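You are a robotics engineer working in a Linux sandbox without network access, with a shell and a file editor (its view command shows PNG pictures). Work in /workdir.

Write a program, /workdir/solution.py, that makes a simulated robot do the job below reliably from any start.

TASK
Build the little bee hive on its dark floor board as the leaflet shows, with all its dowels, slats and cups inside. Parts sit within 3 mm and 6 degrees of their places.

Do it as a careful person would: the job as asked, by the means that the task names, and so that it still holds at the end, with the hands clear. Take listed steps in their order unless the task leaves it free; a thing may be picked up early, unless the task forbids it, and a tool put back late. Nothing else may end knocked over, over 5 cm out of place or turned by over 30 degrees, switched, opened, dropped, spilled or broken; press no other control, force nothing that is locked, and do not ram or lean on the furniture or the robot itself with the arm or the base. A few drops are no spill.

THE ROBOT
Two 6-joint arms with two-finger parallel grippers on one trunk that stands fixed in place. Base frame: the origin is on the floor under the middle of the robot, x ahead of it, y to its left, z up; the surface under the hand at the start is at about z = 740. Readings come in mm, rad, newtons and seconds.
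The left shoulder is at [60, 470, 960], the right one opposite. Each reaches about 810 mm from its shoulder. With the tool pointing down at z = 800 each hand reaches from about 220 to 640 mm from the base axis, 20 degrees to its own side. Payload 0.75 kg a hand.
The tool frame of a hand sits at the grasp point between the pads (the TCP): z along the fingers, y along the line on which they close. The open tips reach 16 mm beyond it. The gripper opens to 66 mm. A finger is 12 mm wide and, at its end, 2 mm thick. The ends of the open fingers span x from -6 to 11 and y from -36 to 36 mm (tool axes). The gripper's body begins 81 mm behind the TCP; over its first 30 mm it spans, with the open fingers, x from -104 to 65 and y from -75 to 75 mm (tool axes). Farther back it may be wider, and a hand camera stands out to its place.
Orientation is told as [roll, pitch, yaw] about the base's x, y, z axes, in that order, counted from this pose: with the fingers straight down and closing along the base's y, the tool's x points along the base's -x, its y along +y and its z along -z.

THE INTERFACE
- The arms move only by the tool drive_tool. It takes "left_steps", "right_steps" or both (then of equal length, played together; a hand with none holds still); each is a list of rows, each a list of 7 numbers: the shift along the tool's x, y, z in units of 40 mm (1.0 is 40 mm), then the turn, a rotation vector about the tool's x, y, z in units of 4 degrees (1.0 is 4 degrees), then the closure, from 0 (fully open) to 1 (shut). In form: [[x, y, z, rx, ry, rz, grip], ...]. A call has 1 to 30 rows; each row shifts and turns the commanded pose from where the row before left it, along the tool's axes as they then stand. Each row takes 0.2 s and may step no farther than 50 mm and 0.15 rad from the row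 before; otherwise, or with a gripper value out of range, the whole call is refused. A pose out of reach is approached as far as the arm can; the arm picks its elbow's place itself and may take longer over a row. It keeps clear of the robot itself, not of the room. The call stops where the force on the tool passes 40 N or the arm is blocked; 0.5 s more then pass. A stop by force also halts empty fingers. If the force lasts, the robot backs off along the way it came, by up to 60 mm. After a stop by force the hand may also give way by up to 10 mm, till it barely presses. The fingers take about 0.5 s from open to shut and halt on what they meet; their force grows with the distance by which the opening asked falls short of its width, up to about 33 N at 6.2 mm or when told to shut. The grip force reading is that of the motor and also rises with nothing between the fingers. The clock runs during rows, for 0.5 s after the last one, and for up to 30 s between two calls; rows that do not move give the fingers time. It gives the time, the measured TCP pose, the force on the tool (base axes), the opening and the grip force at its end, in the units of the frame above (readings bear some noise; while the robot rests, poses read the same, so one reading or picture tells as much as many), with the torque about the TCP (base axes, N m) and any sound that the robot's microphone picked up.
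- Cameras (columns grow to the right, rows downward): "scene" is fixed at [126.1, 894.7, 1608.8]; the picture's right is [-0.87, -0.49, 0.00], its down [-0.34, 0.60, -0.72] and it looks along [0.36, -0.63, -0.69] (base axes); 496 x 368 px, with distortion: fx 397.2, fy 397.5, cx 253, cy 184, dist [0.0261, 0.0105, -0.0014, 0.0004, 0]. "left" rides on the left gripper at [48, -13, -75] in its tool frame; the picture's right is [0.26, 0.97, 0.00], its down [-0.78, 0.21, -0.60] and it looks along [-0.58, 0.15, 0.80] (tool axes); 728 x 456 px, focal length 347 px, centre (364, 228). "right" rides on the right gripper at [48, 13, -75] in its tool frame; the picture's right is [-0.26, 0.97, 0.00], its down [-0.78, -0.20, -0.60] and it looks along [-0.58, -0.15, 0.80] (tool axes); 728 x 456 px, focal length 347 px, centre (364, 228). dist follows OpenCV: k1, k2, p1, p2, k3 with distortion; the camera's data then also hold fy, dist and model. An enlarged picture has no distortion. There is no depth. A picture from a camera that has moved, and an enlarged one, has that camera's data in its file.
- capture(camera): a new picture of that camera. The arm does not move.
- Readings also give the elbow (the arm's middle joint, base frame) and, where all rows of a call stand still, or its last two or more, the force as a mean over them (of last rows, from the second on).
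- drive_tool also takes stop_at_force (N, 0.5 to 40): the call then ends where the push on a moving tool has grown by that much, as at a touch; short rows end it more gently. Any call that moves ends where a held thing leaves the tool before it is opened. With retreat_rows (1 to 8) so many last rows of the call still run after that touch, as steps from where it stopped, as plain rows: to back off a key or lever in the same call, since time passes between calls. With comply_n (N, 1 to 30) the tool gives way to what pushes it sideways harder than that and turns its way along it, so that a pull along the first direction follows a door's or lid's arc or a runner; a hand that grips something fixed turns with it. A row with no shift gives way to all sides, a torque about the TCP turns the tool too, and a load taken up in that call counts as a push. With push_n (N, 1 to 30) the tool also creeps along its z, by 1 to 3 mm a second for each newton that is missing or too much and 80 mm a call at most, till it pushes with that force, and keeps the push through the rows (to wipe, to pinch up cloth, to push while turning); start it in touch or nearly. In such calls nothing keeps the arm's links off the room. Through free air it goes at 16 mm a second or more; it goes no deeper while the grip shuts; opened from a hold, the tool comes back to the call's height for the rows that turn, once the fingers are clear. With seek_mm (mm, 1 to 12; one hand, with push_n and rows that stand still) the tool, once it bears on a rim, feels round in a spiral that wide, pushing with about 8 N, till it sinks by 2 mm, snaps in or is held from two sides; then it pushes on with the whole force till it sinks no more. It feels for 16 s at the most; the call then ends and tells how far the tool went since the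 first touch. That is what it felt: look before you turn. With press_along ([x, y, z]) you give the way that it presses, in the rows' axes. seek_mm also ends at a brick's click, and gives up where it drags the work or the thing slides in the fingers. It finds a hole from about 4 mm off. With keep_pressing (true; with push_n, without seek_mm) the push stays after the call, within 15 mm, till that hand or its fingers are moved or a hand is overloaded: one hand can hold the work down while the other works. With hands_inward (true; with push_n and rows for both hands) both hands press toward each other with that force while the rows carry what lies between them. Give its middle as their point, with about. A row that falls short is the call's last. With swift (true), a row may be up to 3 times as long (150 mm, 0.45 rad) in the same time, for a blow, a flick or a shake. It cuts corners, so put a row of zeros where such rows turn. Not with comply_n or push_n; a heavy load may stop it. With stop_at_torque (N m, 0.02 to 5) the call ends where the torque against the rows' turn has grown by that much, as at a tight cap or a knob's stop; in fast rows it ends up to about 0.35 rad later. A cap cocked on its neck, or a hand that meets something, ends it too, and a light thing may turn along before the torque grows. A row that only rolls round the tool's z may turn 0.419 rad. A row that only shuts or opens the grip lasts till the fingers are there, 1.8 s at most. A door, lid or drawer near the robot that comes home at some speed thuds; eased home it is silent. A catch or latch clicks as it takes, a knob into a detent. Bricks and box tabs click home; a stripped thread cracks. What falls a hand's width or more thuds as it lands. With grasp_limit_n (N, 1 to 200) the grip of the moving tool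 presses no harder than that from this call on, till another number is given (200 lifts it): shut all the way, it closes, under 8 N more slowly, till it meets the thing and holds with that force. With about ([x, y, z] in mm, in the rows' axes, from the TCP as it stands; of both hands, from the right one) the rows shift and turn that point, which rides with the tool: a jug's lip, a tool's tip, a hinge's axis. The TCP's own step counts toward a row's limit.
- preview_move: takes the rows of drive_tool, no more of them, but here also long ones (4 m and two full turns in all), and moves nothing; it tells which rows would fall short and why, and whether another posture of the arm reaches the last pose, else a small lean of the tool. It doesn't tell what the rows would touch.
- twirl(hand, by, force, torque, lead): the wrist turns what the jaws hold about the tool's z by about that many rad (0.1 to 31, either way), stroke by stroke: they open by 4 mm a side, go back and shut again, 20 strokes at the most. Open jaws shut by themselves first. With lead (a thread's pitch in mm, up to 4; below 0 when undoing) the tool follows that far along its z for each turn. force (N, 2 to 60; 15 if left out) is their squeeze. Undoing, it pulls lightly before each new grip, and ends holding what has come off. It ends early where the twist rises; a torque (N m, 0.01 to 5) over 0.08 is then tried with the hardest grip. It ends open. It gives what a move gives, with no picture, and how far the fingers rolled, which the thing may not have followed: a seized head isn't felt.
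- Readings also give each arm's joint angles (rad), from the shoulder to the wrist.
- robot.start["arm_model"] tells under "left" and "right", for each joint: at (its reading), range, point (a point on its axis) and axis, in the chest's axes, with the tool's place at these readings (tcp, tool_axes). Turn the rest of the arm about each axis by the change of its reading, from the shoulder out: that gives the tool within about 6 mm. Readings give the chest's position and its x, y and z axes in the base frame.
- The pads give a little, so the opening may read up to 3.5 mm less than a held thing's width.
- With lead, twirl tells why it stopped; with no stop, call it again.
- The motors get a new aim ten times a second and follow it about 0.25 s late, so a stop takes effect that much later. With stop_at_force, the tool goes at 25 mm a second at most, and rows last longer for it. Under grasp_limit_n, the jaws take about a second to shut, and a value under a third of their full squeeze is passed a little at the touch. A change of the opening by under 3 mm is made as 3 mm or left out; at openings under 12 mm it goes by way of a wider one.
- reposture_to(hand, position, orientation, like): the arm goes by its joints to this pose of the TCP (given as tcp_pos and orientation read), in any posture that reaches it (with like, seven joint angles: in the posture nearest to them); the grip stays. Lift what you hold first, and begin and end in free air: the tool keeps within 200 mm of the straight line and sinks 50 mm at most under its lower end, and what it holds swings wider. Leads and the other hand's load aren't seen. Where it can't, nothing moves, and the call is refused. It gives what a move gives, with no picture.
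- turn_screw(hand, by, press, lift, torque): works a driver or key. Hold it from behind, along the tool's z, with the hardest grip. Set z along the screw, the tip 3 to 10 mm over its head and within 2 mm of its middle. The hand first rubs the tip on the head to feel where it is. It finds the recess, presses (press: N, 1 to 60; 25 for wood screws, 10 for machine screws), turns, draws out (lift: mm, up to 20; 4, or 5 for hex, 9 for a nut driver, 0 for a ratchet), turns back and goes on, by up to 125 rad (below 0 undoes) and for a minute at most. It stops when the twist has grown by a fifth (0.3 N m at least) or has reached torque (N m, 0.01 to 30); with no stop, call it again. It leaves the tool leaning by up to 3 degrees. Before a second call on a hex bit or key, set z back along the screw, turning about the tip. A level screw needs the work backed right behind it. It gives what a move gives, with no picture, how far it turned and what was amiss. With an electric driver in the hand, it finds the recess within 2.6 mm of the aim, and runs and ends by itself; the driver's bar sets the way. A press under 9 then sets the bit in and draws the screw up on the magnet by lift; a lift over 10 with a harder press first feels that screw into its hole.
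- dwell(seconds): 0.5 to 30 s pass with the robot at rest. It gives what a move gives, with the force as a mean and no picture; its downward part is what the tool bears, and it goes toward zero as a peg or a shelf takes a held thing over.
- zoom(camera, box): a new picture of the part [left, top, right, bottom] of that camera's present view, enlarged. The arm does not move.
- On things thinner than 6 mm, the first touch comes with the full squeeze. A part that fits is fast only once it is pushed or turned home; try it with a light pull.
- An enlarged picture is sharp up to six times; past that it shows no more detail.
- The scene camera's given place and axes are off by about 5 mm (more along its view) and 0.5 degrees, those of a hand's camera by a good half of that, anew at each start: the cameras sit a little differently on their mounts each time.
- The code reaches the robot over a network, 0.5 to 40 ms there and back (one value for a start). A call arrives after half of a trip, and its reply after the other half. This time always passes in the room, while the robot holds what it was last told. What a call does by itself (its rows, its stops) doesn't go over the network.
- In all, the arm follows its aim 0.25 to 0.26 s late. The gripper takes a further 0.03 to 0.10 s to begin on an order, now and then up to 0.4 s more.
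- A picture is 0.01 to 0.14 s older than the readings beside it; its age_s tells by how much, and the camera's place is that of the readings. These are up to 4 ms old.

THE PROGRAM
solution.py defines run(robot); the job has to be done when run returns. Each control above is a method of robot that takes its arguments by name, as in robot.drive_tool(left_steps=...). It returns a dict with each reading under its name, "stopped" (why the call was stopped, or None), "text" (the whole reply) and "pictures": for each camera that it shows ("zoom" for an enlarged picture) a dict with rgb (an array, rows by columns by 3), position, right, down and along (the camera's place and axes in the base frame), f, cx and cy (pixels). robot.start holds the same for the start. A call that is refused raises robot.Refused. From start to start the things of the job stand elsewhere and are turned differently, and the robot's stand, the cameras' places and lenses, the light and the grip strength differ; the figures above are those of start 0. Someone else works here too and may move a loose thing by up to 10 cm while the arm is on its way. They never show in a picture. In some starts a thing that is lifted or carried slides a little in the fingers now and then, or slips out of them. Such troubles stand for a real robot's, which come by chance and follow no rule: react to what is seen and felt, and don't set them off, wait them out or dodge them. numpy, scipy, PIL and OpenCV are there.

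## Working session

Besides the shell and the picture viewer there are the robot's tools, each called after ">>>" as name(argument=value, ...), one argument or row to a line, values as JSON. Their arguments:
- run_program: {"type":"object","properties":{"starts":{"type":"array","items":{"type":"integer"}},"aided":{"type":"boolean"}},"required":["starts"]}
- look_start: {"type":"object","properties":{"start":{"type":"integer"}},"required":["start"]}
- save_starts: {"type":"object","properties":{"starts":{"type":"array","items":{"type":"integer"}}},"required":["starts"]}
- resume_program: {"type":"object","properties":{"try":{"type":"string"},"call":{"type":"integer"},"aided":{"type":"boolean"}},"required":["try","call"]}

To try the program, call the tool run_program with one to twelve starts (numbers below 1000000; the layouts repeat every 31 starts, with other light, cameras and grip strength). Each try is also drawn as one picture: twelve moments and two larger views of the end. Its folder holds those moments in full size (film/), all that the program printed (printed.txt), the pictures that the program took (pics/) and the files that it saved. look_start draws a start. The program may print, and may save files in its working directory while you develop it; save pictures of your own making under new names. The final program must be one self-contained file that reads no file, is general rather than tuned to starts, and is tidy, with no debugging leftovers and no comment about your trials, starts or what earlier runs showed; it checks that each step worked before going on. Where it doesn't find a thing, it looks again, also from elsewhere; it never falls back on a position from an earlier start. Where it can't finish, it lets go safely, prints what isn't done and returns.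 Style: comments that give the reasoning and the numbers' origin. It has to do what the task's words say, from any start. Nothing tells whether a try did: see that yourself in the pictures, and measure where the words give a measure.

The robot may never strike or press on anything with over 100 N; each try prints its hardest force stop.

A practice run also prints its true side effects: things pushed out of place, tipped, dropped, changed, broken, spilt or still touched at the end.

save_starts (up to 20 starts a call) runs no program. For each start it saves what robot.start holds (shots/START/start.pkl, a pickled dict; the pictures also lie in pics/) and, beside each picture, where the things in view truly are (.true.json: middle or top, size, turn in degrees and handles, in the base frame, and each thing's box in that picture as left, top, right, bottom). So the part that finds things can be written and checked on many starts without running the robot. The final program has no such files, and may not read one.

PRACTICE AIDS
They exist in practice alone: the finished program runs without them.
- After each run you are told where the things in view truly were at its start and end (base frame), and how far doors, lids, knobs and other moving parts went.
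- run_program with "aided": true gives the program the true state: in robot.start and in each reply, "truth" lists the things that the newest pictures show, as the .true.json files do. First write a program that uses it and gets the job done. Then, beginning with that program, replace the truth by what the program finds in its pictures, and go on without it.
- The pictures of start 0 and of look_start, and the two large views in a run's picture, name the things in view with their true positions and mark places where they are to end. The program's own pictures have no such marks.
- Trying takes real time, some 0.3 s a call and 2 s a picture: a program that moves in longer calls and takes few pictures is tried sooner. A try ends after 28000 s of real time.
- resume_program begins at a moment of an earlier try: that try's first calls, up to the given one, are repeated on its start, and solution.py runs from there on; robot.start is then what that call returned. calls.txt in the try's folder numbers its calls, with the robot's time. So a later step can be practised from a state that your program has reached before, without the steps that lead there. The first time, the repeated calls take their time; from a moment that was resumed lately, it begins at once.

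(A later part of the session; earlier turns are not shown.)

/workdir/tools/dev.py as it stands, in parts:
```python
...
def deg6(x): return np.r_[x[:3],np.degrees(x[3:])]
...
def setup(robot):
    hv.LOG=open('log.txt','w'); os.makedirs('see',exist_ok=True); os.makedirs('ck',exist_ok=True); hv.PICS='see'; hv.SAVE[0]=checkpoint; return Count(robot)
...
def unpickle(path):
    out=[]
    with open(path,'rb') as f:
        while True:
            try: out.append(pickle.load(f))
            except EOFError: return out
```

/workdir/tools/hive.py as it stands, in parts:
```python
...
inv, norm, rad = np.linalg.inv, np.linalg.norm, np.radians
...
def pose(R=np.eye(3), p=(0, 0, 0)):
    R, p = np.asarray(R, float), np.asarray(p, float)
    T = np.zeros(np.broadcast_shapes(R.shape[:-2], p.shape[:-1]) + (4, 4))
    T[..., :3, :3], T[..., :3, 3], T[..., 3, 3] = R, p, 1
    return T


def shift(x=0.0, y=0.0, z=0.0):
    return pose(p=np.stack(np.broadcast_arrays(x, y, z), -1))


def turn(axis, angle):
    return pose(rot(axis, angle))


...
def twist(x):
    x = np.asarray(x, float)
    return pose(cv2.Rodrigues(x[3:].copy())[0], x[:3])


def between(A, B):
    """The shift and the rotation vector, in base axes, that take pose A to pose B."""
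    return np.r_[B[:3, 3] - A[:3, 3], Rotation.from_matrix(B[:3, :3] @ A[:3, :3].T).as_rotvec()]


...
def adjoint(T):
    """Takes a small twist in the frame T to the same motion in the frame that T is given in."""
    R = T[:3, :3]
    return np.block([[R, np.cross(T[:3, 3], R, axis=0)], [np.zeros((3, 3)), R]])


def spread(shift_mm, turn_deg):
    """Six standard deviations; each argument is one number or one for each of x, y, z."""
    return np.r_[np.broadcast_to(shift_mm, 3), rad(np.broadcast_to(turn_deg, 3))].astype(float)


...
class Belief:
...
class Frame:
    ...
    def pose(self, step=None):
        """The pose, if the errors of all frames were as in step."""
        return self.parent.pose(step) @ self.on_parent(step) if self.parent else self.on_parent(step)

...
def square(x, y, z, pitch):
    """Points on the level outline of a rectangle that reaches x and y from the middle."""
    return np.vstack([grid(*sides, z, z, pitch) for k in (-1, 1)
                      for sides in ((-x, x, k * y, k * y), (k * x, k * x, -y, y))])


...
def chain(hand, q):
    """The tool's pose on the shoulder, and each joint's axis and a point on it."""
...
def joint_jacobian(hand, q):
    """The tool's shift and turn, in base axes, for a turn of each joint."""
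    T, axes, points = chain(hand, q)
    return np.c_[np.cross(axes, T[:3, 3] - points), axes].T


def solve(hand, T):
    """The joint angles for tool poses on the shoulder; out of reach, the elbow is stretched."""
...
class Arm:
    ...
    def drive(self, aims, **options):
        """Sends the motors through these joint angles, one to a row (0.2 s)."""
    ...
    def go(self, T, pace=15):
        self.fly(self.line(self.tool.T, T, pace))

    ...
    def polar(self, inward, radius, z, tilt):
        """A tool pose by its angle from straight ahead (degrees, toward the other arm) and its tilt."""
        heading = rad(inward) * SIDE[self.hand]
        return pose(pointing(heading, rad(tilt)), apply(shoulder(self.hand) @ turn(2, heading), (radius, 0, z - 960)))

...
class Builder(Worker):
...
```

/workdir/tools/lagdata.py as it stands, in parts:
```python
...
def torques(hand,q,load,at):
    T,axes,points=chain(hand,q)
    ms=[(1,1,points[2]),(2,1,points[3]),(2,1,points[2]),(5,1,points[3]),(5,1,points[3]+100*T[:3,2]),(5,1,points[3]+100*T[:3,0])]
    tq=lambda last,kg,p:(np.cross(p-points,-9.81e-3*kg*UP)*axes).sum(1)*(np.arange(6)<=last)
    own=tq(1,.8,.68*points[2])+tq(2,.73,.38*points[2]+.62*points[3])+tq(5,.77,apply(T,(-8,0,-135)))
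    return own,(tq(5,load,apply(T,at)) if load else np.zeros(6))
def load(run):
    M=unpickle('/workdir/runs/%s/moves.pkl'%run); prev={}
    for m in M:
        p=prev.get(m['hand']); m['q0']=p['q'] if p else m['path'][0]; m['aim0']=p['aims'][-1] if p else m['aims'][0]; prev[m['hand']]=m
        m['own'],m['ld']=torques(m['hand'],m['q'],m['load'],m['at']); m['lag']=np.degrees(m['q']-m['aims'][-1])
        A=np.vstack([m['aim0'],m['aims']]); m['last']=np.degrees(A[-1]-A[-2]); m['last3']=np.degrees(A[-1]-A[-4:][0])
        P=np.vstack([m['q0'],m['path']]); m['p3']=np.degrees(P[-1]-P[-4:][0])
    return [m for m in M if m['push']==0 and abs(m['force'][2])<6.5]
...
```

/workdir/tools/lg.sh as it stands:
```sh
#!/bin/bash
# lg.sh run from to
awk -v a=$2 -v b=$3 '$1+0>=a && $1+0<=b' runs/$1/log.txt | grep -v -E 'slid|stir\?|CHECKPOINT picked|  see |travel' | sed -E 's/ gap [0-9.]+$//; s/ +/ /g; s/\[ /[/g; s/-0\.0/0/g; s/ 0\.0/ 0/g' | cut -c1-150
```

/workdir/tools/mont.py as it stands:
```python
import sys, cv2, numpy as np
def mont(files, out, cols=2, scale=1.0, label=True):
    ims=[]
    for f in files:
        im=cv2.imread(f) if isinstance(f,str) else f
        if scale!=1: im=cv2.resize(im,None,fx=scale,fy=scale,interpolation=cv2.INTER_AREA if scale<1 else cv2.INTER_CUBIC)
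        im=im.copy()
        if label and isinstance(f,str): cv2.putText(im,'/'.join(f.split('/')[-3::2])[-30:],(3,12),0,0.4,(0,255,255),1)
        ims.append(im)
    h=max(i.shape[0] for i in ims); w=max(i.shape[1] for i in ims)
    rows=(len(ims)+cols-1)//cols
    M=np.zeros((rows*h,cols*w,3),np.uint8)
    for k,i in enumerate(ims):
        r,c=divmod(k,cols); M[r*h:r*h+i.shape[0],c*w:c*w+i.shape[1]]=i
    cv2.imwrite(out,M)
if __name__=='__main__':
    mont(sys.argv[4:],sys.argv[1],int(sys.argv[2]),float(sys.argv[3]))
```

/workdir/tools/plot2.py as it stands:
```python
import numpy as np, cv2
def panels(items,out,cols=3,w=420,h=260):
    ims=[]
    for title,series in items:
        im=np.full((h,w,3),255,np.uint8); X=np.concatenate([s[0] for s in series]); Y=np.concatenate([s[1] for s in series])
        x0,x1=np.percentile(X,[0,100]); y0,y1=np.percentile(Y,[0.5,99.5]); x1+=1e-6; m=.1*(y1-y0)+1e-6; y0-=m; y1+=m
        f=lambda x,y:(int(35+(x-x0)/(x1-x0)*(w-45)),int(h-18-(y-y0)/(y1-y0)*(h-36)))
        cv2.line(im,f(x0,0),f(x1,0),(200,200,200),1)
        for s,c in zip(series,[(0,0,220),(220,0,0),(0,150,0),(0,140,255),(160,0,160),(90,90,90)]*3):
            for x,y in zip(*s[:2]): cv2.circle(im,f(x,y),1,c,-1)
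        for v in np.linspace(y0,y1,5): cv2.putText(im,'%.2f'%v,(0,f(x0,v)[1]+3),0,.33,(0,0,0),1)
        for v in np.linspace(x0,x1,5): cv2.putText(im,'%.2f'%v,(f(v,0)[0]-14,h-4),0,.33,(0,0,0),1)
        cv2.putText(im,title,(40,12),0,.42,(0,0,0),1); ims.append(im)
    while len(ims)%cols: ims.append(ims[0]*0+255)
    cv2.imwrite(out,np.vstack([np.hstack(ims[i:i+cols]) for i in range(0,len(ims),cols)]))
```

```bash
cd /workdir && cat > /tmp/d.py <<'E'
import sys,pickle; sys.path.insert(0,'/workdir/tools')
from lagdata import *
from scipy.optimize import least_squares, minimize
np.set_printoptions(precision=2,floatmode='fixed',sign=' ')
sets=[]
for run in sys.argv[1:]:
  M=load(run)
  for h in SIDE:
    K=[m for m in M if m['hand']==h and not(run=='016_start1' and m['call']>150)]
    if len(K)<14: continue
    d=dict(run=run,h=h,A=np.array([chain(h,m['aims'][-1])[0] for m in K]),Q=np.array([m['q'] for m in K]),W=np.array([m['way'] for m in K]),
      own=np.array([m['own'] for m in K]),ld=np.array([m['ld'] for m in K]),ok=np.array([m['p3']*m['way']>.7 for m in K]),last=np.array([m['last'] for m in K]),call=np.array([m['call'] for m in K]))
    d['Ji']=np.array([inv(joint_jacobian(h,q)) for q in d['Q']]); sets.append(d)
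c=np.array([300,0,0.])
def white(d,sc,sr,sj):
    out=[]
    for Ji,ok in zip(d['Ji'],d['ok']):
        B=np.degrees(Ji*spread(sc,sr)); S=B@B.T+np.diag(sj**2+(~ok)*np.array([.2,.5,.4,.15,.1,.25])**2)
        out.append(inv(np.linalg.cholesky(S)))
    return np.array(out)
def resid(d,x):
    D=shift(*c)@twist(np.r_[x[:3],rad(x[3:6])])@shift(*-c)
    lag=np.degrees(d['Q']-solve(d['h'],D@d['A'])); t=d['own']+d['ld']
    return lag-(x[6:12]*t-d['W']*(x[12:18]+x[18:24]*np.abs(t))+x[24:30]*d['last'])
x0=np.r_[np.zeros(6),0,.16,.17,1.,1,1,.27,.35,.3,.12,.1,.28,0,.05,.05,.05,.05,.05,np.zeros(6)]
pr=np.r_[5,5,5,1,1,1,1e-3,.05,.05,.3,.3,.01,np.full(6,.3),1e-3,.03,.03,.05,.05,.01,np.full(6,.05)]
noise=np.r_[.6,.15,np.full(6,.08)]
for it in range(3):
    for d in sets:
        Wt=white(d,noise[0],noise[1],noise[2:]); f=lambda x:np.r_[(Wt@resid(d,x)[...,None]).ravel(),(x-x0)/pr]
        d['x']=least_squares(f,d.get('x',x0),loss='soft_l1',f_scale=2,x_scale=pr).x; d['r']=resid(d,d['x'])
    def nll(n):
        n=np.exp(n); t=0
        for d in sets:
            Wt=white(d,n[0],n[1],n[2:]); z=(Wt@d['r'][...,None]).ravel(); t+=(4.5*np.log1p(z*z/8)).sum()-np.log(np.diagonal(Wt,axis1=1,axis2=2)).sum()
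        return t
    noise=np.exp(minimize(nll,np.log(noise),method='L-BFGS-B',options=dict(maxiter=12)).x); print(noise)
for d in sets:
    x=d['x']; R=unpickle('/workdir/runs/%s/replies.pkl'%d['run']); st=pickle.load(open('/workdir/shots/%s/start.pkl'%d['run'].split('start')[1],'rb'))
    print(d['run'],d['h'],len(d['Q']),'D',x[:6],'ori0',np.degrees(st[d['h']+'_orientation']),'\n   k',x[7:11],'f',x[12:18],'fl',x[19:23],'v',x[24:])
pickle.dump(sets,open('/tmp/sets.pkl','wb'))
E
time python3 /tmp/d.py 016_start15 016_start8 016_start11 016_start6 016_start1 016_start10
```

```text
[ 0.80  0.11  0.05  0.08  0.06  0.02  0.04  0.04]
[ 0.82  0.11  0.05  0.08  0.06  0.02  0.03  0.04]
[ 0.82  0.11  0.05  0.08  0.06  0.01  0.03  0.03]
016_start15 left 95 D [ 1.48 -0.76  2.14 -1.27 -0.68 -0.03] ori0 [ 1.20  0.63 -0.29] 
   k [ 0.18  0.12  1.11  0.71] f [ 0.29  0.29  0.46  0.12  0.04  0.30] fl [ 0.06 -0.00  0.06  0.03] v [-0.02 -0.03 -0.05 -0.02 -0.07 -0.03]
016_start15 right 157 D [ 2.35  1.37  4.46  0.58 -1.03  0.06] ori0 [-0.57  0.97  0.17] 
   k [ 0.17  0.16  1.10  0.68] f [ 0.26  0.25  0.37  0.11  0.05  0.27] fl [ 0.06  0.02  0.11  0.03] v [ 0.06 -0.04 -0.06 -0.07 -0.05 -0.05]
016_start8 left 206 D [ 2.66 -1.41  3.05 -0.57 -0.85 -0.07] ori0 [ 0.57  0.97  0.00] 
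   k [ 0.16  0.17  0.89  0.78] f [ 0.30  0.25  0.40  0.12  0.06  0.22] fl [ 0.07  0.02  0.08  0.05] v [ 0.01  0.01 -0.04 -0.06 -0.04 -0.04]
016_start8 right 28 D [ 0.94  2.16  3.56  1.31 -0.93  0.09] ori0 [-1.03  0.80  0.40] 
   k [ 0.17  0.15  0.91  0.79] f [ 0.17  0.14  0.20  0.05  0.09  0.14] fl [ 0.08  0.05  0.05  0.05] v [ 0.00 -0.00 -0.03 -0.00 -0.03  0.00]
016_start11 left 67 D [ 0.20 -1.53  3.60 -1.05 -0.78  0.01] ori0 [ 1.03  0.80 -0.17] 
   k [ 0.16  0.14  1.06  1.06] f [ 0.36  0.27  0.30  0.14  0.04  0.22] fl [ 0.06  0.03  0.04  0.05] v [ 0.00 -0.01 -0.04 -0.05 -0.03 -0.05]
016_start11 right 30 D [ 1.73  1.50  3.13  0.76 -0.90 -0.02] ori0 [-0.80  0.86  0.11] 
   k [ 0.14  0.14  0.89  0.66] f [ 0.29  0.20  0.29  0.16  0.13  0.22] fl [ 0.07  0.05  0.05  0.04] v [ 0.01 -0.04 -0.03 -0.02 -0.02 -0.01]
016_start6 left 58 D [ 1.49 -0.53  4.76 -0.50 -1.09  0.06] ori0 [ 0.52  1.20 -0.11] 
   k [ 0.16  0.15  0.85  0.59] f [ 0.23  0.34  0.35  0.10  0.09  0.24] fl [ 0.06  0.03  0.05  0.05] v [ 0.03 -0.01 -0.06 -0.03 -0.02 -0.02]
016_start6 right 14 D [ 0.16  1.44  1.78  1.27 -0.91 -0.06] ori0 [-1.09  0.92  0.52] 
   k [ 0.16  0.13  1.01  0.93] f [ 0.11  0.32  0.39  0.09  0.12  0.10] fl [ 0.06  0.05  0.05  0.05] v [-0.01 -0.03 -0.00 -0.00 -0.07  0.02]
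016_start1 left 55 D [ 1.20 -1.47  3.56 -0.83 -0.88  0.03] ori0 [ 0.80  0.92 -0.34] 
   k [ 0.16  0.13  1.03  0.90] f [ 0.26  0.19  0.27  0.14  0.09  0.28] fl [ 0.07  0.04  0.05  0.06] v [ 0.01 -0.03 -0.03 -0.02 -0.03 -0.06]
016_start1 right 14 D [ 2.26  2.47  2.97  1.04 -0.80  0.09] ori0 [-1.03  0.80  0.17] 
   k [ 0.14  0.16  0.99  0.93] f [ 0.05  0.13  0.32  0.02  0.16  0.11] fl [ 0.06  0.05  0.05  0.05] v [-0.01 -0.01  0.01 -0.00 -0.05  0.00]
016_start10 left 48 D [ 2.13 -0.94  3.42 -0.80 -0.89 -0.04] ori0 [ 0.80  0.97 -0.11] 
   k [ 0.14  0.17  0.90  0.93] f [ 0.31  0.09  0.28  0.10  0.06  0.20] fl [ 0.08  0.03  0.07  0.05] v [ 0.05 -0.01 -0.06 -0.03 -0.06 -0.03]
016_start10 right 14 D [ 1.10  1.30  2.43  1.16 -0.77 -0.08] ori0 [-0.97  0.69  0.11] 
   k [ 0.14  0.17  1.00  1.05] f [ 0.20  0.21  0.44  0.03  0.09  0.20] fl [ 0.07  0.05  0.05  0.05] v [-0.05 -0.03 -0.03 -0.00 -0.03  0.00]
real	0m12.368s
user	0m11.170s
sys	0m0.122s
```

```bash
cd /workdir && cp solution.py old/job016.py && cat > solution.py <<'E'
import sys; sys.path.insert(0,'/workdir/tools')
from dev import *
def run(robot):
    R=setup(robot); w=Builder(R); a=w.arms['left']; out=[]
    a.go(a.polar(10,480,960,20),30)
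    q=solve('left',a.aim); way=np.array([1,1,1,1,-1,1])
    def do(tag,aims):
        a.drive(aims); out.append((tag,np.array(aims),a.q.copy()))
    for rep in range(10): do('E',[q-way*rad(2.5)*k for k in (1,1,.6,.25,0)])
    for rep in range(6): do('A',[q])
    for rep in range(10): do('F',[q-way*rad(2.5)*k for k in (1,1,.6,.3,.15,.08,.04,.02,.01,0)])
    for rep in range(10): do('G',[q-way*rad(2.5)*k for k in (1,1,.6,.25,0,0,0,0,0)])
    for tag,s in (('B',.04),('C',.15),('D',.5)):
        for rep in range(16): q=q+way*rad(s); do(tag,[q])
    pickle.dump(out,open('out.pkl','wb'))
E
```

```text
(no output)
```

>>> run_program(
  starts=[1,8],
)

```text
start 1: the program ran to its end; ended at 105 s after 85 calls; force stops 0; side effects: none; picture: runs/017_start1/film.png
truly, at the start (base frame, mm): nest box middle [526.0, 340.0, 770.0], turned -5.0 degrees; brood box middle [468.0, 590.0, 765.0], turned 87.0 degrees; honey box middle [600.0, -99.0, 762.0], turned -87.0 degrees; hive lid middle [648.0, -305.0, 759.0], turned -77.0 degrees; hive dowel middle [361.0, 204.0, 755.0], turned -99.0 degrees; hive dowel middle [532.0, 473.0, 755.0], turned -110.0 degrees; hive dowel middle [294.0, 185.0, 755.0], turned -33.0 degrees; hive dowel middle [345.0, 501.0, 755.0], turned -19.0 degrees; hive dowel middle [345.0, 441.0, 755.0], turned 40.0 degrees; hive dowel middle [290.0, 97.0, 755.0], turned 30.0 degrees; entrance plate middle [281.0, 359.0, 765.0], turned 62.0 degrees; bamboo slat middle [386.0, -58.0, 756.0], turned -97.0 degrees; bamboo slat middle [381.0, -99.0, 756.0], turned -97.0 degrees; bamboo slat middle [376.0, -140.0, 756.0], turned -97.0 degrees; feeder cup middle [439.0, -286.0, 753.0], turned 139.0 degrees; feeder cup middle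 [272.0, -158.0, 753.0], turned -18.0 degrees
truly, at the end (base frame, mm): nest box middle [589.0, 355.0, 770.0], turned -7.0 degrees; brood box middle [468.0, 590.0, 765.0], turned 87.0 degrees; honey box middle [600.0, -99.0, 762.0], turned -87.0 degrees; hive lid middle [648.0, -305.0, 759.0], turned -77.0 degrees; hive dowel middle [361.0, 204.0, 755.0], turned -99.0 degrees; hive dowel middle [532.0, 473.0, 755.0], turned -110.0 degrees; hive dowel middle [294.0, 185.0, 755.0], turned -33.0 degrees; hive dowel middle [345.0, 501.0, 755.0], turned -19.0 degrees; hive dowel middle [345.0, 441.0, 755.0], turned 40.0 degrees; hive dowel middle [290.0, 97.0, 755.0], turned 30.0 degrees; entrance plate middle [281.0, 359.0, 765.0], turned 62.0 degrees; bamboo slat middle [386.0, -58.0, 756.0], turned -97.0 degrees; bamboo slat middle [381.0, -99.0, 756.0], turned -97.0 degrees; bamboo slat middle [376.0, -140.0, 756.0], turned -97.0 degrees; feeder cup middle [439.0, -286.0, 753.0], turned 139.0 degrees; feeder cup middle [272.0, -158.0, 753.0], turned -18.0 degrees

start 8: the program ran to its end; ended at 105 s after 85 calls; force stops 0; side effects: none; picture: runs/017_start8/film.png
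truly, at the start (base frame, mm): nest box middle [570.0, 463.0, 770.0], turned 132.0 degrees; brood box middle [527.0, 742.0, 765.0], turned -100.0 degrees; honey box middle [577.0, -2.0, 762.0], turned 69.0 degrees; hive lid middle [637.0, -242.0, 759.0], turned -37.0 degrees; hive dowel middle [283.0, 613.0, 755.0], turned -109.0 degrees; hive dowel middle [619.0, 610.0, 755.0], turned 80.0 degrees; hive dowel middle [303.0, 418.0, 755.0], turned -173.0 degrees; hive dowel middle [354.0, 193.0, 755.0], turned 178.0 degrees; hive dowel middle [326.0, 311.0, 755.0], turned -166.0 degrees; hive dowel middle [302.0, 564.0, 755.0], turned 9.0 degrees; entrance plate middle [341.0, 245.0, 765.0], turned 97.0 degrees; bamboo slat middle [362.0, 42.0, 756.0], turned -87.0 degrees; bamboo slat middle [364.0, 1.0, 756.0], turned -87.0 degrees; bamboo slat middle [366.0, -41.0, 756.0], turned -87.0 degrees; feeder cup middle [287.0, -102.0, 753.0], turned -150.0 degrees; feeder cup middle [444.0, -182.0, 753.0], turned 43.0 degrees
truly, at the end (base frame, mm): nest box middle [570.0, 463.0, 770.0], turned 132.0 degrees; brood box middle [527.0, 742.0, 765.0], turned -100.0 degrees; honey box middle [577.0, -2.0, 762.0], turned 69.0 degrees; hive lid middle [637.0, -242.0, 759.0], turned -37.0 degrees; hive dowel middle [283.0, 613.0, 755.0], turned -109.0 degrees; hive dowel middle [619.0, 610.0, 755.0], turned 80.0 degrees; hive dowel middle [303.0, 418.0, 755.0], turned -173.0 degrees; hive dowel middle [354.0, 193.0, 755.0], turned 178.0 degrees; hive dowel middle [326.0, 311.0, 755.0], turned -166.0 degrees; hive dowel middle [302.0, 564.0, 755.0], turned 9.0 degrees; entrance plate middle [341.0, 245.0, 765.0], turned 97.0 degrees; bamboo slat middle [362.0, 42.0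, 756.0], turned -87.0 degrees; bamboo slat middle [364.0, 1.0, 756.0], turned -87.0 degrees; bamboo slat middle [366.0, -41.0, 756.0], turned -87.0 degrees; feeder cup middle [287.0, -102.0, 753.0], turned -150.0 degrees; feeder cup middle [444.0, -182.0, 753.0], turned 43.0 degrees
```

```bash
cd /workdir && cat > /tmp/e.py <<'E'
import sys; sys.path.insert(0,'/workdir/tools')
from dev import *
np.set_printoptions(precision=2,floatmode='fixed',sign='+')
for run in ('017_start1','017_start8'):
    O=pickle.load(open(f'/workdir/runs/{run}/out.pkl','rb'))
    lag=np.array([q-A[-1] for t,A,q in O]); m=lag[:10].mean(0)
    for tag in 'EAFGBCD':
        K=[k for k,o in enumerate(O) if o[0]==tag]
        E=np.array([deg6(between(chain('left',O[k][1][-1]+m)[0],chain('left',O[k][2])[0])) for k in K])
        print(run,tag,'mean',E.mean(0),'sd',E.std(0),'joints',np.degrees(lag[K].std(0)))
        if run.endswith('1') and tag in 'EABC':
            for k,e in list(zip(K,E))[:10]: print('      ',e,np.degrees(O[k][2]-O[k-1][2]))
E
python3 /tmp/e.py
```

```text
017_start1 E mean [-0.00 +0.00 +0.00 -0.00 -0.00 +0.00] sd [+0.30 +0.60 +0.48 +0.09 +0.12 +0.11] joints [+0.10 +0.06 +0.11 +0.15 +0.14 +0.20]
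       [-0.08 -0.40 -0.52 -0.06 -0.04 -0.02] [-10.97 -10.56 -11.40 -11.22 +11.12 -10.34]
       [+0.50 -0.37 +0.46 -0.03 -0.10 -0.02] [+0.00 +0.03 -0.22 -0.05 +0.15 +0.02]
       [+0.24 -0.48 +0.56 -0.04 -0.27 -0.12] [+0.01 -0.14 +0.22 +0.02 -0.26 -0.11]
       [-0.11 -0.19 -0.03 -0.04 +0.05 -0.01] [-0.04 +0.12 -0.14 +0.02 +0.33 +0.09]
       [+0.19 +0.81 -0.54 -0.14 +0.12 +0.18] [-0.16 +0.08 -0.02 +0.11 -0.00 -0.00]
       [+0.00 +0.50 -0.53 -0.08 +0.14 -0.19] [+0.00 -0.01 +0.00 +0.11 +0.04 -0.42]
       [-0.10 -0.59 +0.57 +0.15 +0.07 -0.05] [+0.28 -0.06 -0.13 -0.48 +0.15 +0.59]
       [-0.10 +0.55 -0.33 +0.10 +0.08 +0.02] [-0.17 +0.01 +0.17 +0.11 -0.18 -0.14]
       [-0.70 -0.76 -0.27 +0.04 -0.02 +0.17] [+0.20 -0.13 +0.20 -0.11 -0.18 +0.41]
       [+0.15 +0.93 +0.64 +0.10 -0.04 +0.04] [-0.25 +0.05 -0.26 +0.10 +0.20 -0.43]
017_start1 A mean [-0.13 +0.87 -0.16 +0.11 +0.04 +0.04] sd [+0.14 +0.10 +0.29 +0.00 +0.02 +0.01] joints [+0.01 +0.01 +0.05 +0.00 +0.03 +0.01]
       [+0.09 +0.93 +0.25 +0.10 +0.00 +0.04] [+0.00 +0.03 +0.02 +0.00 -0.01 +0.00]
       [+0.01 +0.92 +0.06 +0.11 +0.03 +0.04] [+0.00 +0.01 +0.02 +0.00 -0.01 +0.00]
       [-0.13 +0.93 -0.04 +0.11 +0.02 +0.04] [+0.00 -0.02 +0.05 +0.00 -0.03 +0.00]
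       [-0.21 +0.93 -0.23 +0.11 +0.04 +0.04] [+0.00 +0.01 +0.02 +0.00 -0.01 +0.00]
       [-0.23 +0.84 -0.34 +0.11 +0.07 +0.03] [+0.01 +0.02 -0.01 +0.00 +0.02 +0.00]
       [-0.30 +0.65 -0.64 +0.10 +0.06 +0.02] [+0.02 +0.00 +0.06 +0.01 -0.07 +0.01]
017_start1 F mean [-0.74 +0.48 -0.64 +0.04 +0.02 -0.08] sd [+0.36 +0.29 +0.65 +0.08 +0.23 +0.09] joints [+0.05 +0.13 +0.16 +0.10 +0.23 +0.12]
017_start1 G mean [-0.69 +0.42 +0.21 -0.07 +0.14 -0.10] sd [+0.67 +0.67 +0.76 +0.14 +0.08 +0.13] joints [+0.08 +0.12 +0.22 +0.17 +0.16 +0.19]
017_start1 B mean [-0.73 +0.92 -0.16 -0.06 +0.15 -0.17] sd [+0.40 +0.75 +0.28 +0.13 +0.07 +0.05] joints [+0.09 +0.08 +0.08 +0.15 +0.07 +0.12]
       [-0.48 -0.64 -0.48 -0.18 +0.10 -0.13] [+0.00 +0.01 +0.25 +0.00 -0.18 -0.00]
       [-0.44 -0.21 -0.13 -0.13 +0.07 -0.14] [+0.00 +0.01 +0.02 +0.00 -0.01 +0.00]
       [-0.35 +0.23 -0.71 -0.06 +0.18 -0.15] [+0.00 +0.14 -0.01 -0.00 +0.04 +0.00]
       [-0.23 +0.57 -0.31 -0.02 +0.13 -0.17] [+0.01 +0.01 +0.02 +0.00 -0.03 +0.00]
       [-0.47 +0.91 -0.34 +0.03 +0.15 -0.18] [+0.02 +0.00 +0.09 +0.00 -0.03 +0.01]
       [-0.46 +1.35 +0.07 +0.09 +0.15 -0.19] [+0.00 +0.01 -0.01 -0.00 +0.05 +0.00]
       [-0.34 +0.83 +0.11 +0.12 -0.00 -0.24] [+0.12 +0.00 +0.12 -0.04 -0.23 +0.10]
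       [-0.46 +1.38 +0.13 +0.16 +0.02 -0.22] [-0.01 +0.02 +0.06 +0.00 -0.01 +0.02]
       [-0.76 +0.11 -0.51 -0.31 +0.18 -0.10] [+0.02 +0.10 +0.07 +0.57 -0.05 -0.01]
       [-0.93 +0.63 -0.55 -0.24 +0.25 -0.10] [-0.01 +0.04 +0.03 -0.00 +0.06 -0.00]
017_start1 C mean [-1.56 +1.93 -0.01 -0.03 +0.15 -0.10] sd [+0.52 +0.61 +0.99 +0.13 +0.19 +0.11] joints [+0.09 +0.09 +0.13 +0.15 +0.22 +0.16]
       [-1.59 +2.16 -0.06 -0.17 +0.04 +0.10] [+0.11 +0.04 +0.38 +0.24 -0.50 +0.44]
       [-1.49 +2.61 +0.28 -0.03 -0.07 +0.01] [+0.14 +0.09 +0.19 +0.01 -0.21 +0.09]
       [-1.85 +2.99 -0.33 +0.04 +0.25 -0.12] [+0.09 +0.28 +0.00 +0.20 +0.20 -0.05]
       [-1.37 +2.50 +0.25 +0.15 +0.10 -0.21] [+0.25 +0.15 +0.07 -0.02 -0.20 +0.21]
       [-0.60 +2.15 -0.13 -0.26 -0.16 -0.03] [+0.05 +0.15 +0.31 +0.56 -0.64 +0.07]
       [-1.43 +2.06 -1.35 -0.18 +0.31 -0.16] [+0.16 +0.33 +0.02 +0.20 +0.28 +0.02]
       [-1.83 +1.26 -1.05 -0.11 +0.14 -0.20] [+0.31 +0.01 +0.33 -0.01 -0.36 +0.31]
       [-1.48 +1.51 +0.04 +0.00 -0.09 -0.23] [+0.17 +0.03 +0.15 -0.03 -0.23 +0.20]
       [-2.21 +0.57 -1.66 +0.03 +0.38 -0.22] [+0.28 +0.40 +0.02 +0.15 +0.19 +0.32]
       [-2.05 +2.00 -0.60 +0.16 +0.43 -0.27] [-0.00 +0.10 -0.01 +0.09 +0.14 -0.03]
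017_start1 D mean [-1.21 +1.39 +1.70 +0.07 -0.06 -0.20] sd [+0.62 +0.50 +0.99 +0.17 +0.19 +0.15] joints [+0.09 +0.11 +0.18 +0.25 +0.22 +0.24]
017_start8 E mean [-0.00 -0.00 +0.00 -0.00 -0.00 -0.00] sd [+0.82 +0.89 +0.92 +0.08 +0.08 +0.07] joints [+0.14 +0.16 +0.24 +0.16 +0.21 +0.25]
017_start8 A mean [-1.98 +0.51 -0.43 +0.13 +0.09 -0.02] sd [+0.08 +0.07 +0.34 +0.01 +0.04 +0.00] joints [+0.01 +0.03 +0.02 +0.01 +0.02 +0.00]
017_start8 F mean [-0.52 +0.28 +0.11 -0.03 +0.15 +0.05] sd [+0.52 +0.57 +0.69 +0.20 +0.14 +0.07] joints [+0.09 +0.09 +0.17 +0.26 +0.14 +0.17]
017_start8 G mean [-1.30 -0.08 +1.67 -0.08 +0.20 -0.07] sd [+0.82 +0.96 +1.24 +0.12 +0.16 +0.11] joints [+0.12 +0.14 +0.28 +0.15 +0.28 +0.17]
017_start8 B mean [-1.63 -0.08 +0.50 -0.16 +0.30 -0.00] sd [+0.36 +0.67 +0.77 +0.11 +0.15 +0.06] joints [+0.09 +0.07 +0.15 +0.12 +0.20 +0.08]
017_start8 C mean [-0.81 +0.74 +1.53 -0.12 +0.14 +0.03] sd [+0.42 +0.61 +0.49 +0.21 +0.15 +0.10] joints [+0.08 +0.08 +0.14 +0.24 +0.19 +0.14]
017_start8 D mean [-0.09 +1.94 +2.31 -0.05 -0.06 -0.21] sd [+0.33 +0.53 +0.66 +0.09 +0.15 +0.10] joints [+0.10 +0.11 +0.15 +0.18 +0.22 +0.23]
```

```bash
cd /workdir && cat > /tmp/f.py <<'E'
import sys,pickle; sys.path.insert(0,'/workdir/tools')
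from lagdata import *
np.set_printoptions(precision=2,floatmode='fixed',sign=' ')
sets=pickle.load(open('/tmp/sets.pkl','rb')); c=np.array([300,0,0.])
K=np.array([0,.16,.15,1,.8,1]); F=np.array([.27,.25,.33,.12,.07,.24]); FL=np.array([0,.065,.03,.06,.05,0])
E={}
for d in sets:
    h=d['h']; x=d['x']; D=shift(*c)@twist(np.r_[x[:3],rad(x[3:6])])@shift(*-c)
    st=pickle.load(open('/workdir/shots/%s/start.pkl'%d['run'].split('start')[1],'rb'))
    class R: start=st
    a=Arm(R,Belief(),h); T0=chain(h,a.q)[0]; own,_=torques(h,a.q,0,None)
    S=chain(h,a.q-rad(K*own))[0]
    print(d['run'],h,'true aim-reading',deg6(between(T0,D@T0)),'sag aim-reading',deg6(between(T0,S)))
    G=pose(rot(2,st[h+'_orientation'][2])@DOWN,T0[:3,3]+[0,0,7]); D0=G@inv(T0)
    for name,pr in (('fixed',np.zeros(18)),('rls',np.r_[1,1,1.5,rad([.12,.12,.1]),0,.015,.025,.12,.15,0,.07,.1,.1,.04,.04,.06])):
      for fade in ((0,) if name=='fixed' else (0,.5,1)):
        P=np.diag(np.r_[pr,np.zeros(6)]**2); z=np.zeros(24); last=a.q
        for k in range(len(d['Q'])):
            q,w,t,Ji,ok=d['Q'][k],d['W'][k],d['own'][k]+d['ld'][k],d['Ji'][k],d['ok'][k]
            keep=np.exp(-2*norm(q-last)); last=q; z[18:]*=keep; P[18:]*=keep; P[:,18:]*=keep; P[18:,18:]+=np.diag((fade*np.array([.08,.1,.1,.05,.05,.05]))**2*(1-keep**2))
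            A=D0@d['A'][k]; lag=np.degrees(q-solve(h,A)); r=lag-(K*t-w*(F+FL*np.abs(t)))+.035*d['last'][k]*(np.arange(6)>0)
            H=np.c_[np.degrees(Ji@adjoint(pose(p=T0[:3,3]-A[:3,3]))),np.diag(t),np.diag(-w),np.eye(6)]
            B=np.degrees(Ji*spread(.8,.11)); N=B@B.T+np.diag(np.array([.05,.08,.06,.02,.03,.04])**2+(~ok)*np.array([.2,.5,.4,.15,.1,.25])**2)
            r=r-H@z
            if ok.all() and np.abs(d['last'][k]).max()<1.5: E.setdefault((name,fade),[]).append(turn(2,-SIDE[h]*q[0])[:3,:3]@(inv(Ji)@rad(r))[:3])
            g=P@H.T@inv(H@P@H.T+N); z=z+g@r; P=P-g@H@P
for k,v in E.items(): print(k,len(v),np.mean(v,0),np.sqrt(np.mean(np.square(v),0)),np.percentile(np.abs(v),95,axis=0))
E
python3 /tmp/f.py
```

```text
016_start15 left true aim-reading [ 0.19  1.23 10.75 -1.27 -0.68 -0.03] sag aim-reading [-0.05  0.48 12.86 -1.52 -0.86  0.01]
016_start15 right true aim-reading [ 1.36  0.96  6.85  0.58 -1.03  0.06] sag aim-reading [ 1.56  0.73  8.42  0.65 -1.27  0.00]
016_start8 left true aim-reading [ 1.87 -1.00  4.43 -0.57 -0.85 -0.07] sag aim-reading [ 1.83 -0.93  6.68 -0.60 -1.11 -0.01]
016_start8 right true aim-reading [-0.36  1.30 13.12  1.31 -0.93  0.09] sag aim-reading [ 0.60  0.58 14.47  1.51 -1.08 -0.01]
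016_start11 left true aim-reading [-1.11  0.30  9.17 -1.05 -0.78  0.01] sag aim-reading [ 0.11  0.13 10.16 -1.18 -1.01  0.00]
016_start11 right true aim-reading [ 1.43  1.15  6.92  0.76 -0.90 -0.02] sag aim-reading [ 1.55  1.20  9.75  0.99 -1.17  0.01]
016_start6 left true aim-reading [ 0.25  0.17  7.23 -0.50 -1.09  0.06] sag aim-reading [ 0.89 -0.32  8.96 -0.61 -1.34 -0.00]
016_start6 right true aim-reading [-0.01  0.61 11.55  1.27 -0.91 -0.06] sag aim-reading [ 0.39  0.30 15.39  1.57 -1.08 -0.01]
016_start1 left true aim-reading [ 0.99 -1.14  7.57 -0.83 -0.88  0.03] sag aim-reading [ 1.66 -1.28  9.48 -0.97 -1.16 -0.01]
016_start1 right true aim-reading [ 0.92  1.32  8.25  1.04 -0.80  0.09] sag aim-reading [ 0.81  0.75  9.83  1.16 -1.00  0.00]
016_start10 left true aim-reading [ 1.56 -0.59  7.04 -0.80 -0.89 -0.04] sag aim-reading [ 1.65 -1.25  9.02 -0.93 -1.14 -0.01]
016_start10 right true aim-reading [ 0.79  0.08  9.71  1.16 -0.77 -0.08] sag aim-reading [ 0.52  0.41 12.00  1.33 -1.05 -0.00]
('fixed', 0) 223 [ 0.81 -0.10 -0.66] [ 1.55  1.18  2.74] [ 2.83  2.39  5.17]
('rls', 0) 223 [-0.23 -0.08 -0.41] [ 1.01  1.02  1.46] [ 1.98  1.91  2.83]
('rls', 0.5) 223 [-0.19 -0.09 -0.32] [ 0.97  0.99  1.31] [ 1.90  1.87  2.58]
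('rls', 1) 223 [-0.16 -0.09 -0.23] [ 0.96  0.97  1.21] [ 1.93  1.89  2.42]
```

```bash
cd /workdir && ls shots; python3 - <<'E'
import json,collections,glob
Z=collections.defaultdict(collections.Counter)
for f in glob.glob('shots/*/pics/000_*.true.json'):
    for t in json.load(open(f))['things']: Z[t['name']][tuple(t['foot_top_z'])]+=1
for k,v in Z.items(): print(k,dict(v))
print(json.load(open('shots/0/pics/000_scene.true.json'))['things'][0])
E
```

```text
0
1
10
11
12
13
14
15
16
17
18
19
2
3
4
5
6
7
8
9
layout0.pkl
layout1.pkl
layout10.pkl
layout11.pkl
layout13.pkl
layout14.pkl
layout15.pkl
layout2.pkl
layout3.pkl
layout4.pkl
layout5.pkl
layout6.pkl
layout7.pkl
layout8.pkl
layout9.pkl
nest box {(740.0, 800.0): 60}
brood box {(740.0, 790.0): 60}
honey box {(740.0, 785.0): 60}
hive lid {(740.0, 779.0): 60}
hive dowel {(740.0, 770.0): 354}
entrance plate {(740.0, 790.0): 60}
bamboo slat {(752.0, 760.0): 180}
feeder cup {(740.0, 766.0): 120}
vent bung {(740.0, 768.0): 6}
{'name': 'nest box', 'centre': [560.0, 358.0, 770.0], 'size': [160.0, 170.0, 60.0], 'yaw': -83.0, 'tilt': 0, 'foot_top_z': [740.0, 800.0], 'box': [168, 199, 249, 273]}
```

View /workdir/runs/016_start15/film.png

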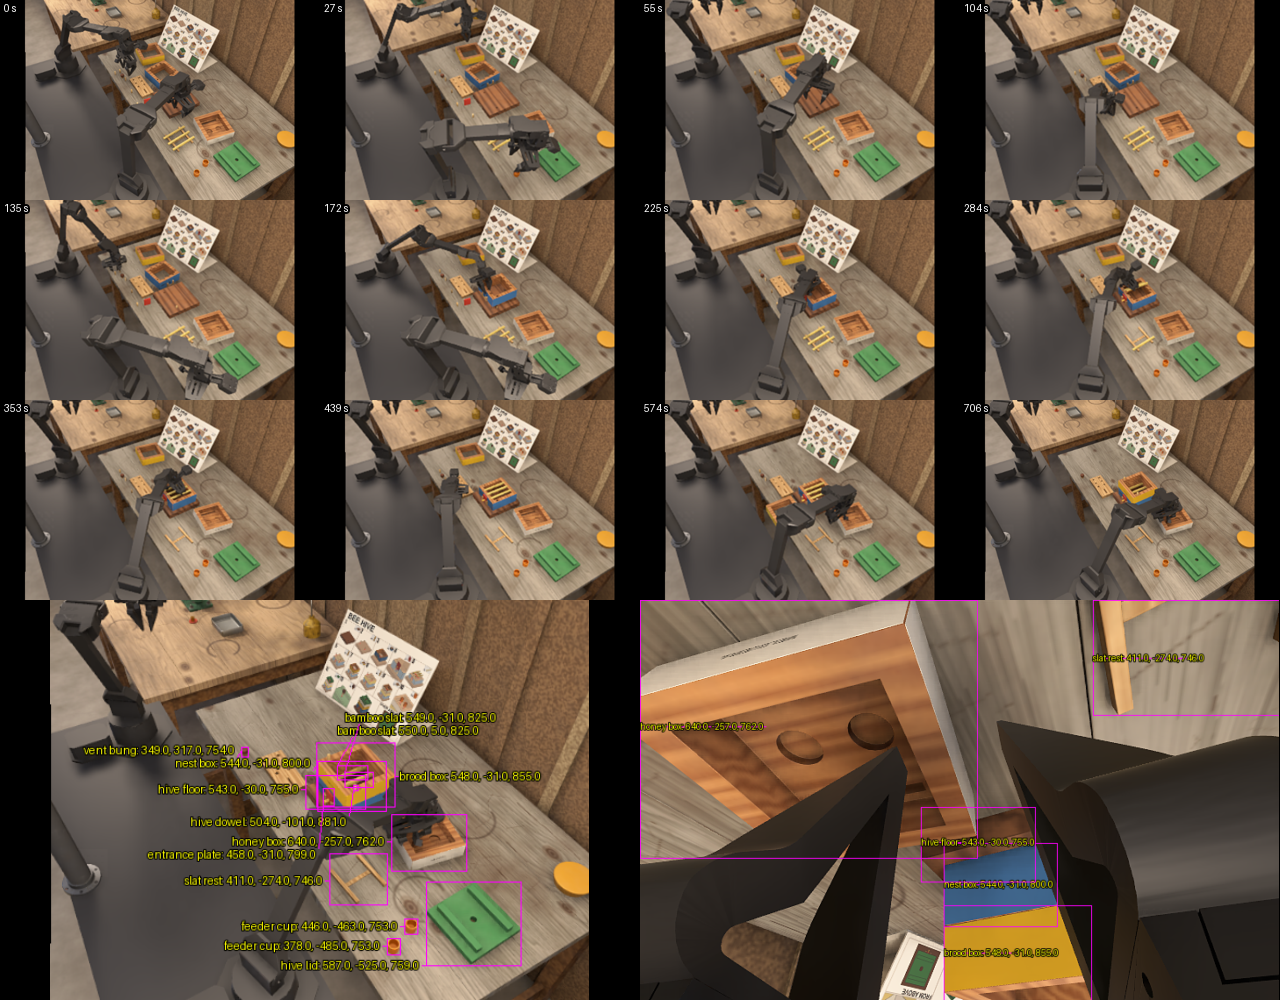

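```bash
cd /workdir && python3 - <<'E'
import re,glob,collections
low=collections.defaultdict(list); tot=collections.Counter()
for f in sorted(glob.glob('runs/016_*/log.txt')):
    for l in open(f):
        if '  see ' in l:
            for k,s,n in re.findall(r'([a-z]{2})(\d+)/(\d+)',l):
                tot[k]+=1
                if int(s)<45 and int(n)>12: low[(f[9:-8],k)].append('%s:%s/%s'%(l.split()[0],s,n))
print(tot)
for k,v in low.items(): print(k,' '.join(v[:22]))
E
```

```text
Counter({'sl': 342, 'ne': 227, 'do': 193, 'fl': 191, 'ho': 144, 'tr': 90, 'br': 86, 'pl': 85, 're': 59, 'cu': 35, 'li': 31, 'bu': 28})
('start1', 'pl') 156:42/169 167:38/104 171:35/88
('start10', 'ne') 99:2/30 111:1/14 113:13/59 116:15/46 126:12/66 128:22/285
('start11', 'do') 165:38/25
('start11', 'ne') 191:35/169 195:15/199 206:17/153 210:14/184 218:31/178 222:21/249
('start11', 'pl') 191:39/162
('start11', 'fl') 206:11/25 210:22/25 218:4/18 222:4/26
('start11', 'cu') 218:32/52
('start15', 'ho') 223:10/95 228:13/28 237:3/49 246:4/27 250:3/43 253:18/205 258:21/82 261:18/157 263:22/208 266:18/83 270:25/114 274:15/76 278:24/104 282:18/164 284:21/215 289:34/152 292:23/189 294:20/189 297:24/221 301:24/165 305:25/204 309:34/168
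('start15', 'sl') 368:33/76 368:13/31 371:14/20 371:13/23 378:14/16 378:17/23 382:5/57
('start15', 'ne') 449:39/15 452:41/27
('start6', 'pl') 162:40/125 173:23/73
('start8', 'ho') 159:29/14 340:32/17
('start8', 'ne') 211:35/22 237:44/20
('start8', 'sl') 314:31/88 317:24/74 322:32/56 326:35/98 337:24/83 340:19/86 347:16/68 351:7/80
('start8', 'pl') 314:11/28 335:39/25 387:22/13
```

```bash
cd /workdir && cat tools/mont.py; python3 - <<'E'
import cv2,numpy as np,glob
fs=['016_start11/see/0191','016_start11/see/0206','016_start8/see/0314','016_start8/see/0351','016_start15/see/0368','016_start15/see/0253']
ims=[cv2.resize(cv2.imread('runs/%s.jpg'%f),None,fx=.85,fy=.85,interpolation=cv2.INTER_AREA) for f in fs]
cv2.imwrite('view/a.png',np.vstack([np.hstack(ims[i:i+2]) for i in (0,2,4)]))
E
tools/lg.sh 016_start11 176 226
```

```text
import sys, cv2, numpy as np
def mont(files, out, cols=2, scale=1.0, label=True):
    ims=[]
    for f in files:
        im=cv2.imread(f) if isinstance(f,str) else f
        if scale!=1: im=cv2.resize(im,None,fx=scale,fy=scale,interpolation=cv2.INTER_AREA if scale<1 else cv2.INTER_CUBIC)
        im=im.copy()
        if label and isinstance(f,str): cv2.putText(im,'/'.join(f.split('/')[-3::2])[-30:],(3,12),0,0.4,(0,255,255),1)
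        ims.append(im)
    h=max(i.shape[0] for i in ims); w=max(i.shape[1] for i in ims)
    rows=(len(ims)+cols-1)//cols
    M=np.zeros((rows*h,cols*w,3),np.uint8)
    for k,i in enumerate(ims):
        r,c=divmod(k,cols); M[r*h:r*h+i.shape[0],c*w:c*w+i.shape[1]]=i
    cv2.imwrite(out,M)
if __name__=='__main__':
    mont(sys.argv[4:],sys.argv[1],int(sys.argv[2]),float(sys.argv[3]))
176 over [4.5 0.6 57.9 -0.3 -0.7 -0.1] F [1.7 -0.6 10.1]
179 refit plate 85/143
179 rim [9.8 1.8 28.8 2.6 -0.8 0.3] F [-1.0 0.8 20.3]
180 rim [11.6 -5.7 26.6 -1.8 -2.5 0.3] F [-3.3 5.9 21.9]
181 rim [11.7 -6.9 25.1 -1.9 -2.4 0.2] F [-1.8 4.2 24.4]
182 rim [10.8 -8.1 23.0 -2.3 -2.1 -0.1] F [-1.4 1.6 25.6]
184 swept [7.5 -5.8 44.1 -4.2 -4.4 -0.1] F [-6.4 8.6 22.3]
185 in [8.1 -5.4 41.2 -0.9 -2.1 0] F [-5.8 8.4 22.7]
189 stirred [-6.1 6.6 10.6 1.6 0.7 -0.2] F [5.8 -5.9 0]
189 in [-6.1 6.6 10.6 1.6 0.7 -0.2] F [5.8 -5.9 0]
190 home [-5.9 5.7 10.0 1.6 0.5 -0.1] F [-4.3 4.6 17.9]
191 refit plate 86/150
191 home 27.6 [-5.0 6.9 26.8 2.3 -1.8 0] F [-4.3 4.6 17.9]
191 up [-5.0 6.9 26.8 2.3 -1.8 0] F [-4.3 4.6 17.9]
195 rim [-5.9 8.0 -18.7 1.9 1.0 -0.1] F [-0.6 -1.0 2.5]
196 rim [-5.4 6.2 -13.5 1.4 0.9 0.2] F [-0.3 -1.5 1.6]
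197 rim [-1.6 0.7 -2.7 0.3 0.3 -0.3] F [-0.2 0 9.9]
198 rim [-0.5 2.5 -2.6 0.3 0.2 0.1] F [-4.2 3.9 5.3]
200 swept [0.2 0.9 27.8 -2.6 -2.6 0.2] F [-5.4 9.5 7.3]
201 in [-1.1 0.4 27.3 0.3 0 0.1] F [-7.2 11.7 11.4]
205 stirred [0.7 -4.4 27.7 -0.5 -0.6 0.2] F [5.9 -5.3 4.8]
205 in [0.7 -4.4 27.7 -0.5 -0.6 0.2] F [5.9 -5.3 4.8]
206 home 28.3 [0.5 -3.5 27.9 1.0 -0.5 0.1] F [5.9 -5.3 4.8]
206 up [0.5 -3.5 27.9 1.0 -0.5 0.1] F [5.9 -5.3 4.8]
210 rim [-1.6 0.2 -1.5 0.3 0.1 0.1] F [-2.7 2.5 7.2]
211 rim [-0.3 0.9 -1.5 0.2 0 -0.1] F [-1.8 2.2 6.4]
213 swept [1.0 -0.8 28.6 -3.1 -2.9 0.3] F [-3.6 6.2 8.0]
214 in [0.8 -2.0 28.2 -0.3 -0.4 0.2] F [-2.4 6.1 7.9]
216 in [-5.2 -1.2 16.7 0.5 0.5 0] F [5.4 -6.1 -1.2]
217 home [-7.5 -2.7 9.4 0.3 0.5 0] F [-2.2 2.0 2.2]
218 home 9.7 [-8.0 -2.6 9.4 0.7 0.5 -0.2] F [-2.2 2.0 2.2]
222 refit plate 41/178
222 as left 00 [-8.0 -2.6 9.6 0.7 0.5 -0.1] F [0.6 0.7 -2.7]
222 refit plate 36/169
222 as seated 00 [0.0 0 0 0 0 0] F [0.6 0.7 -2.7]
222 Traceback (most recent call last):
222 CHECKPOINT failed t=0 cpu=30
```

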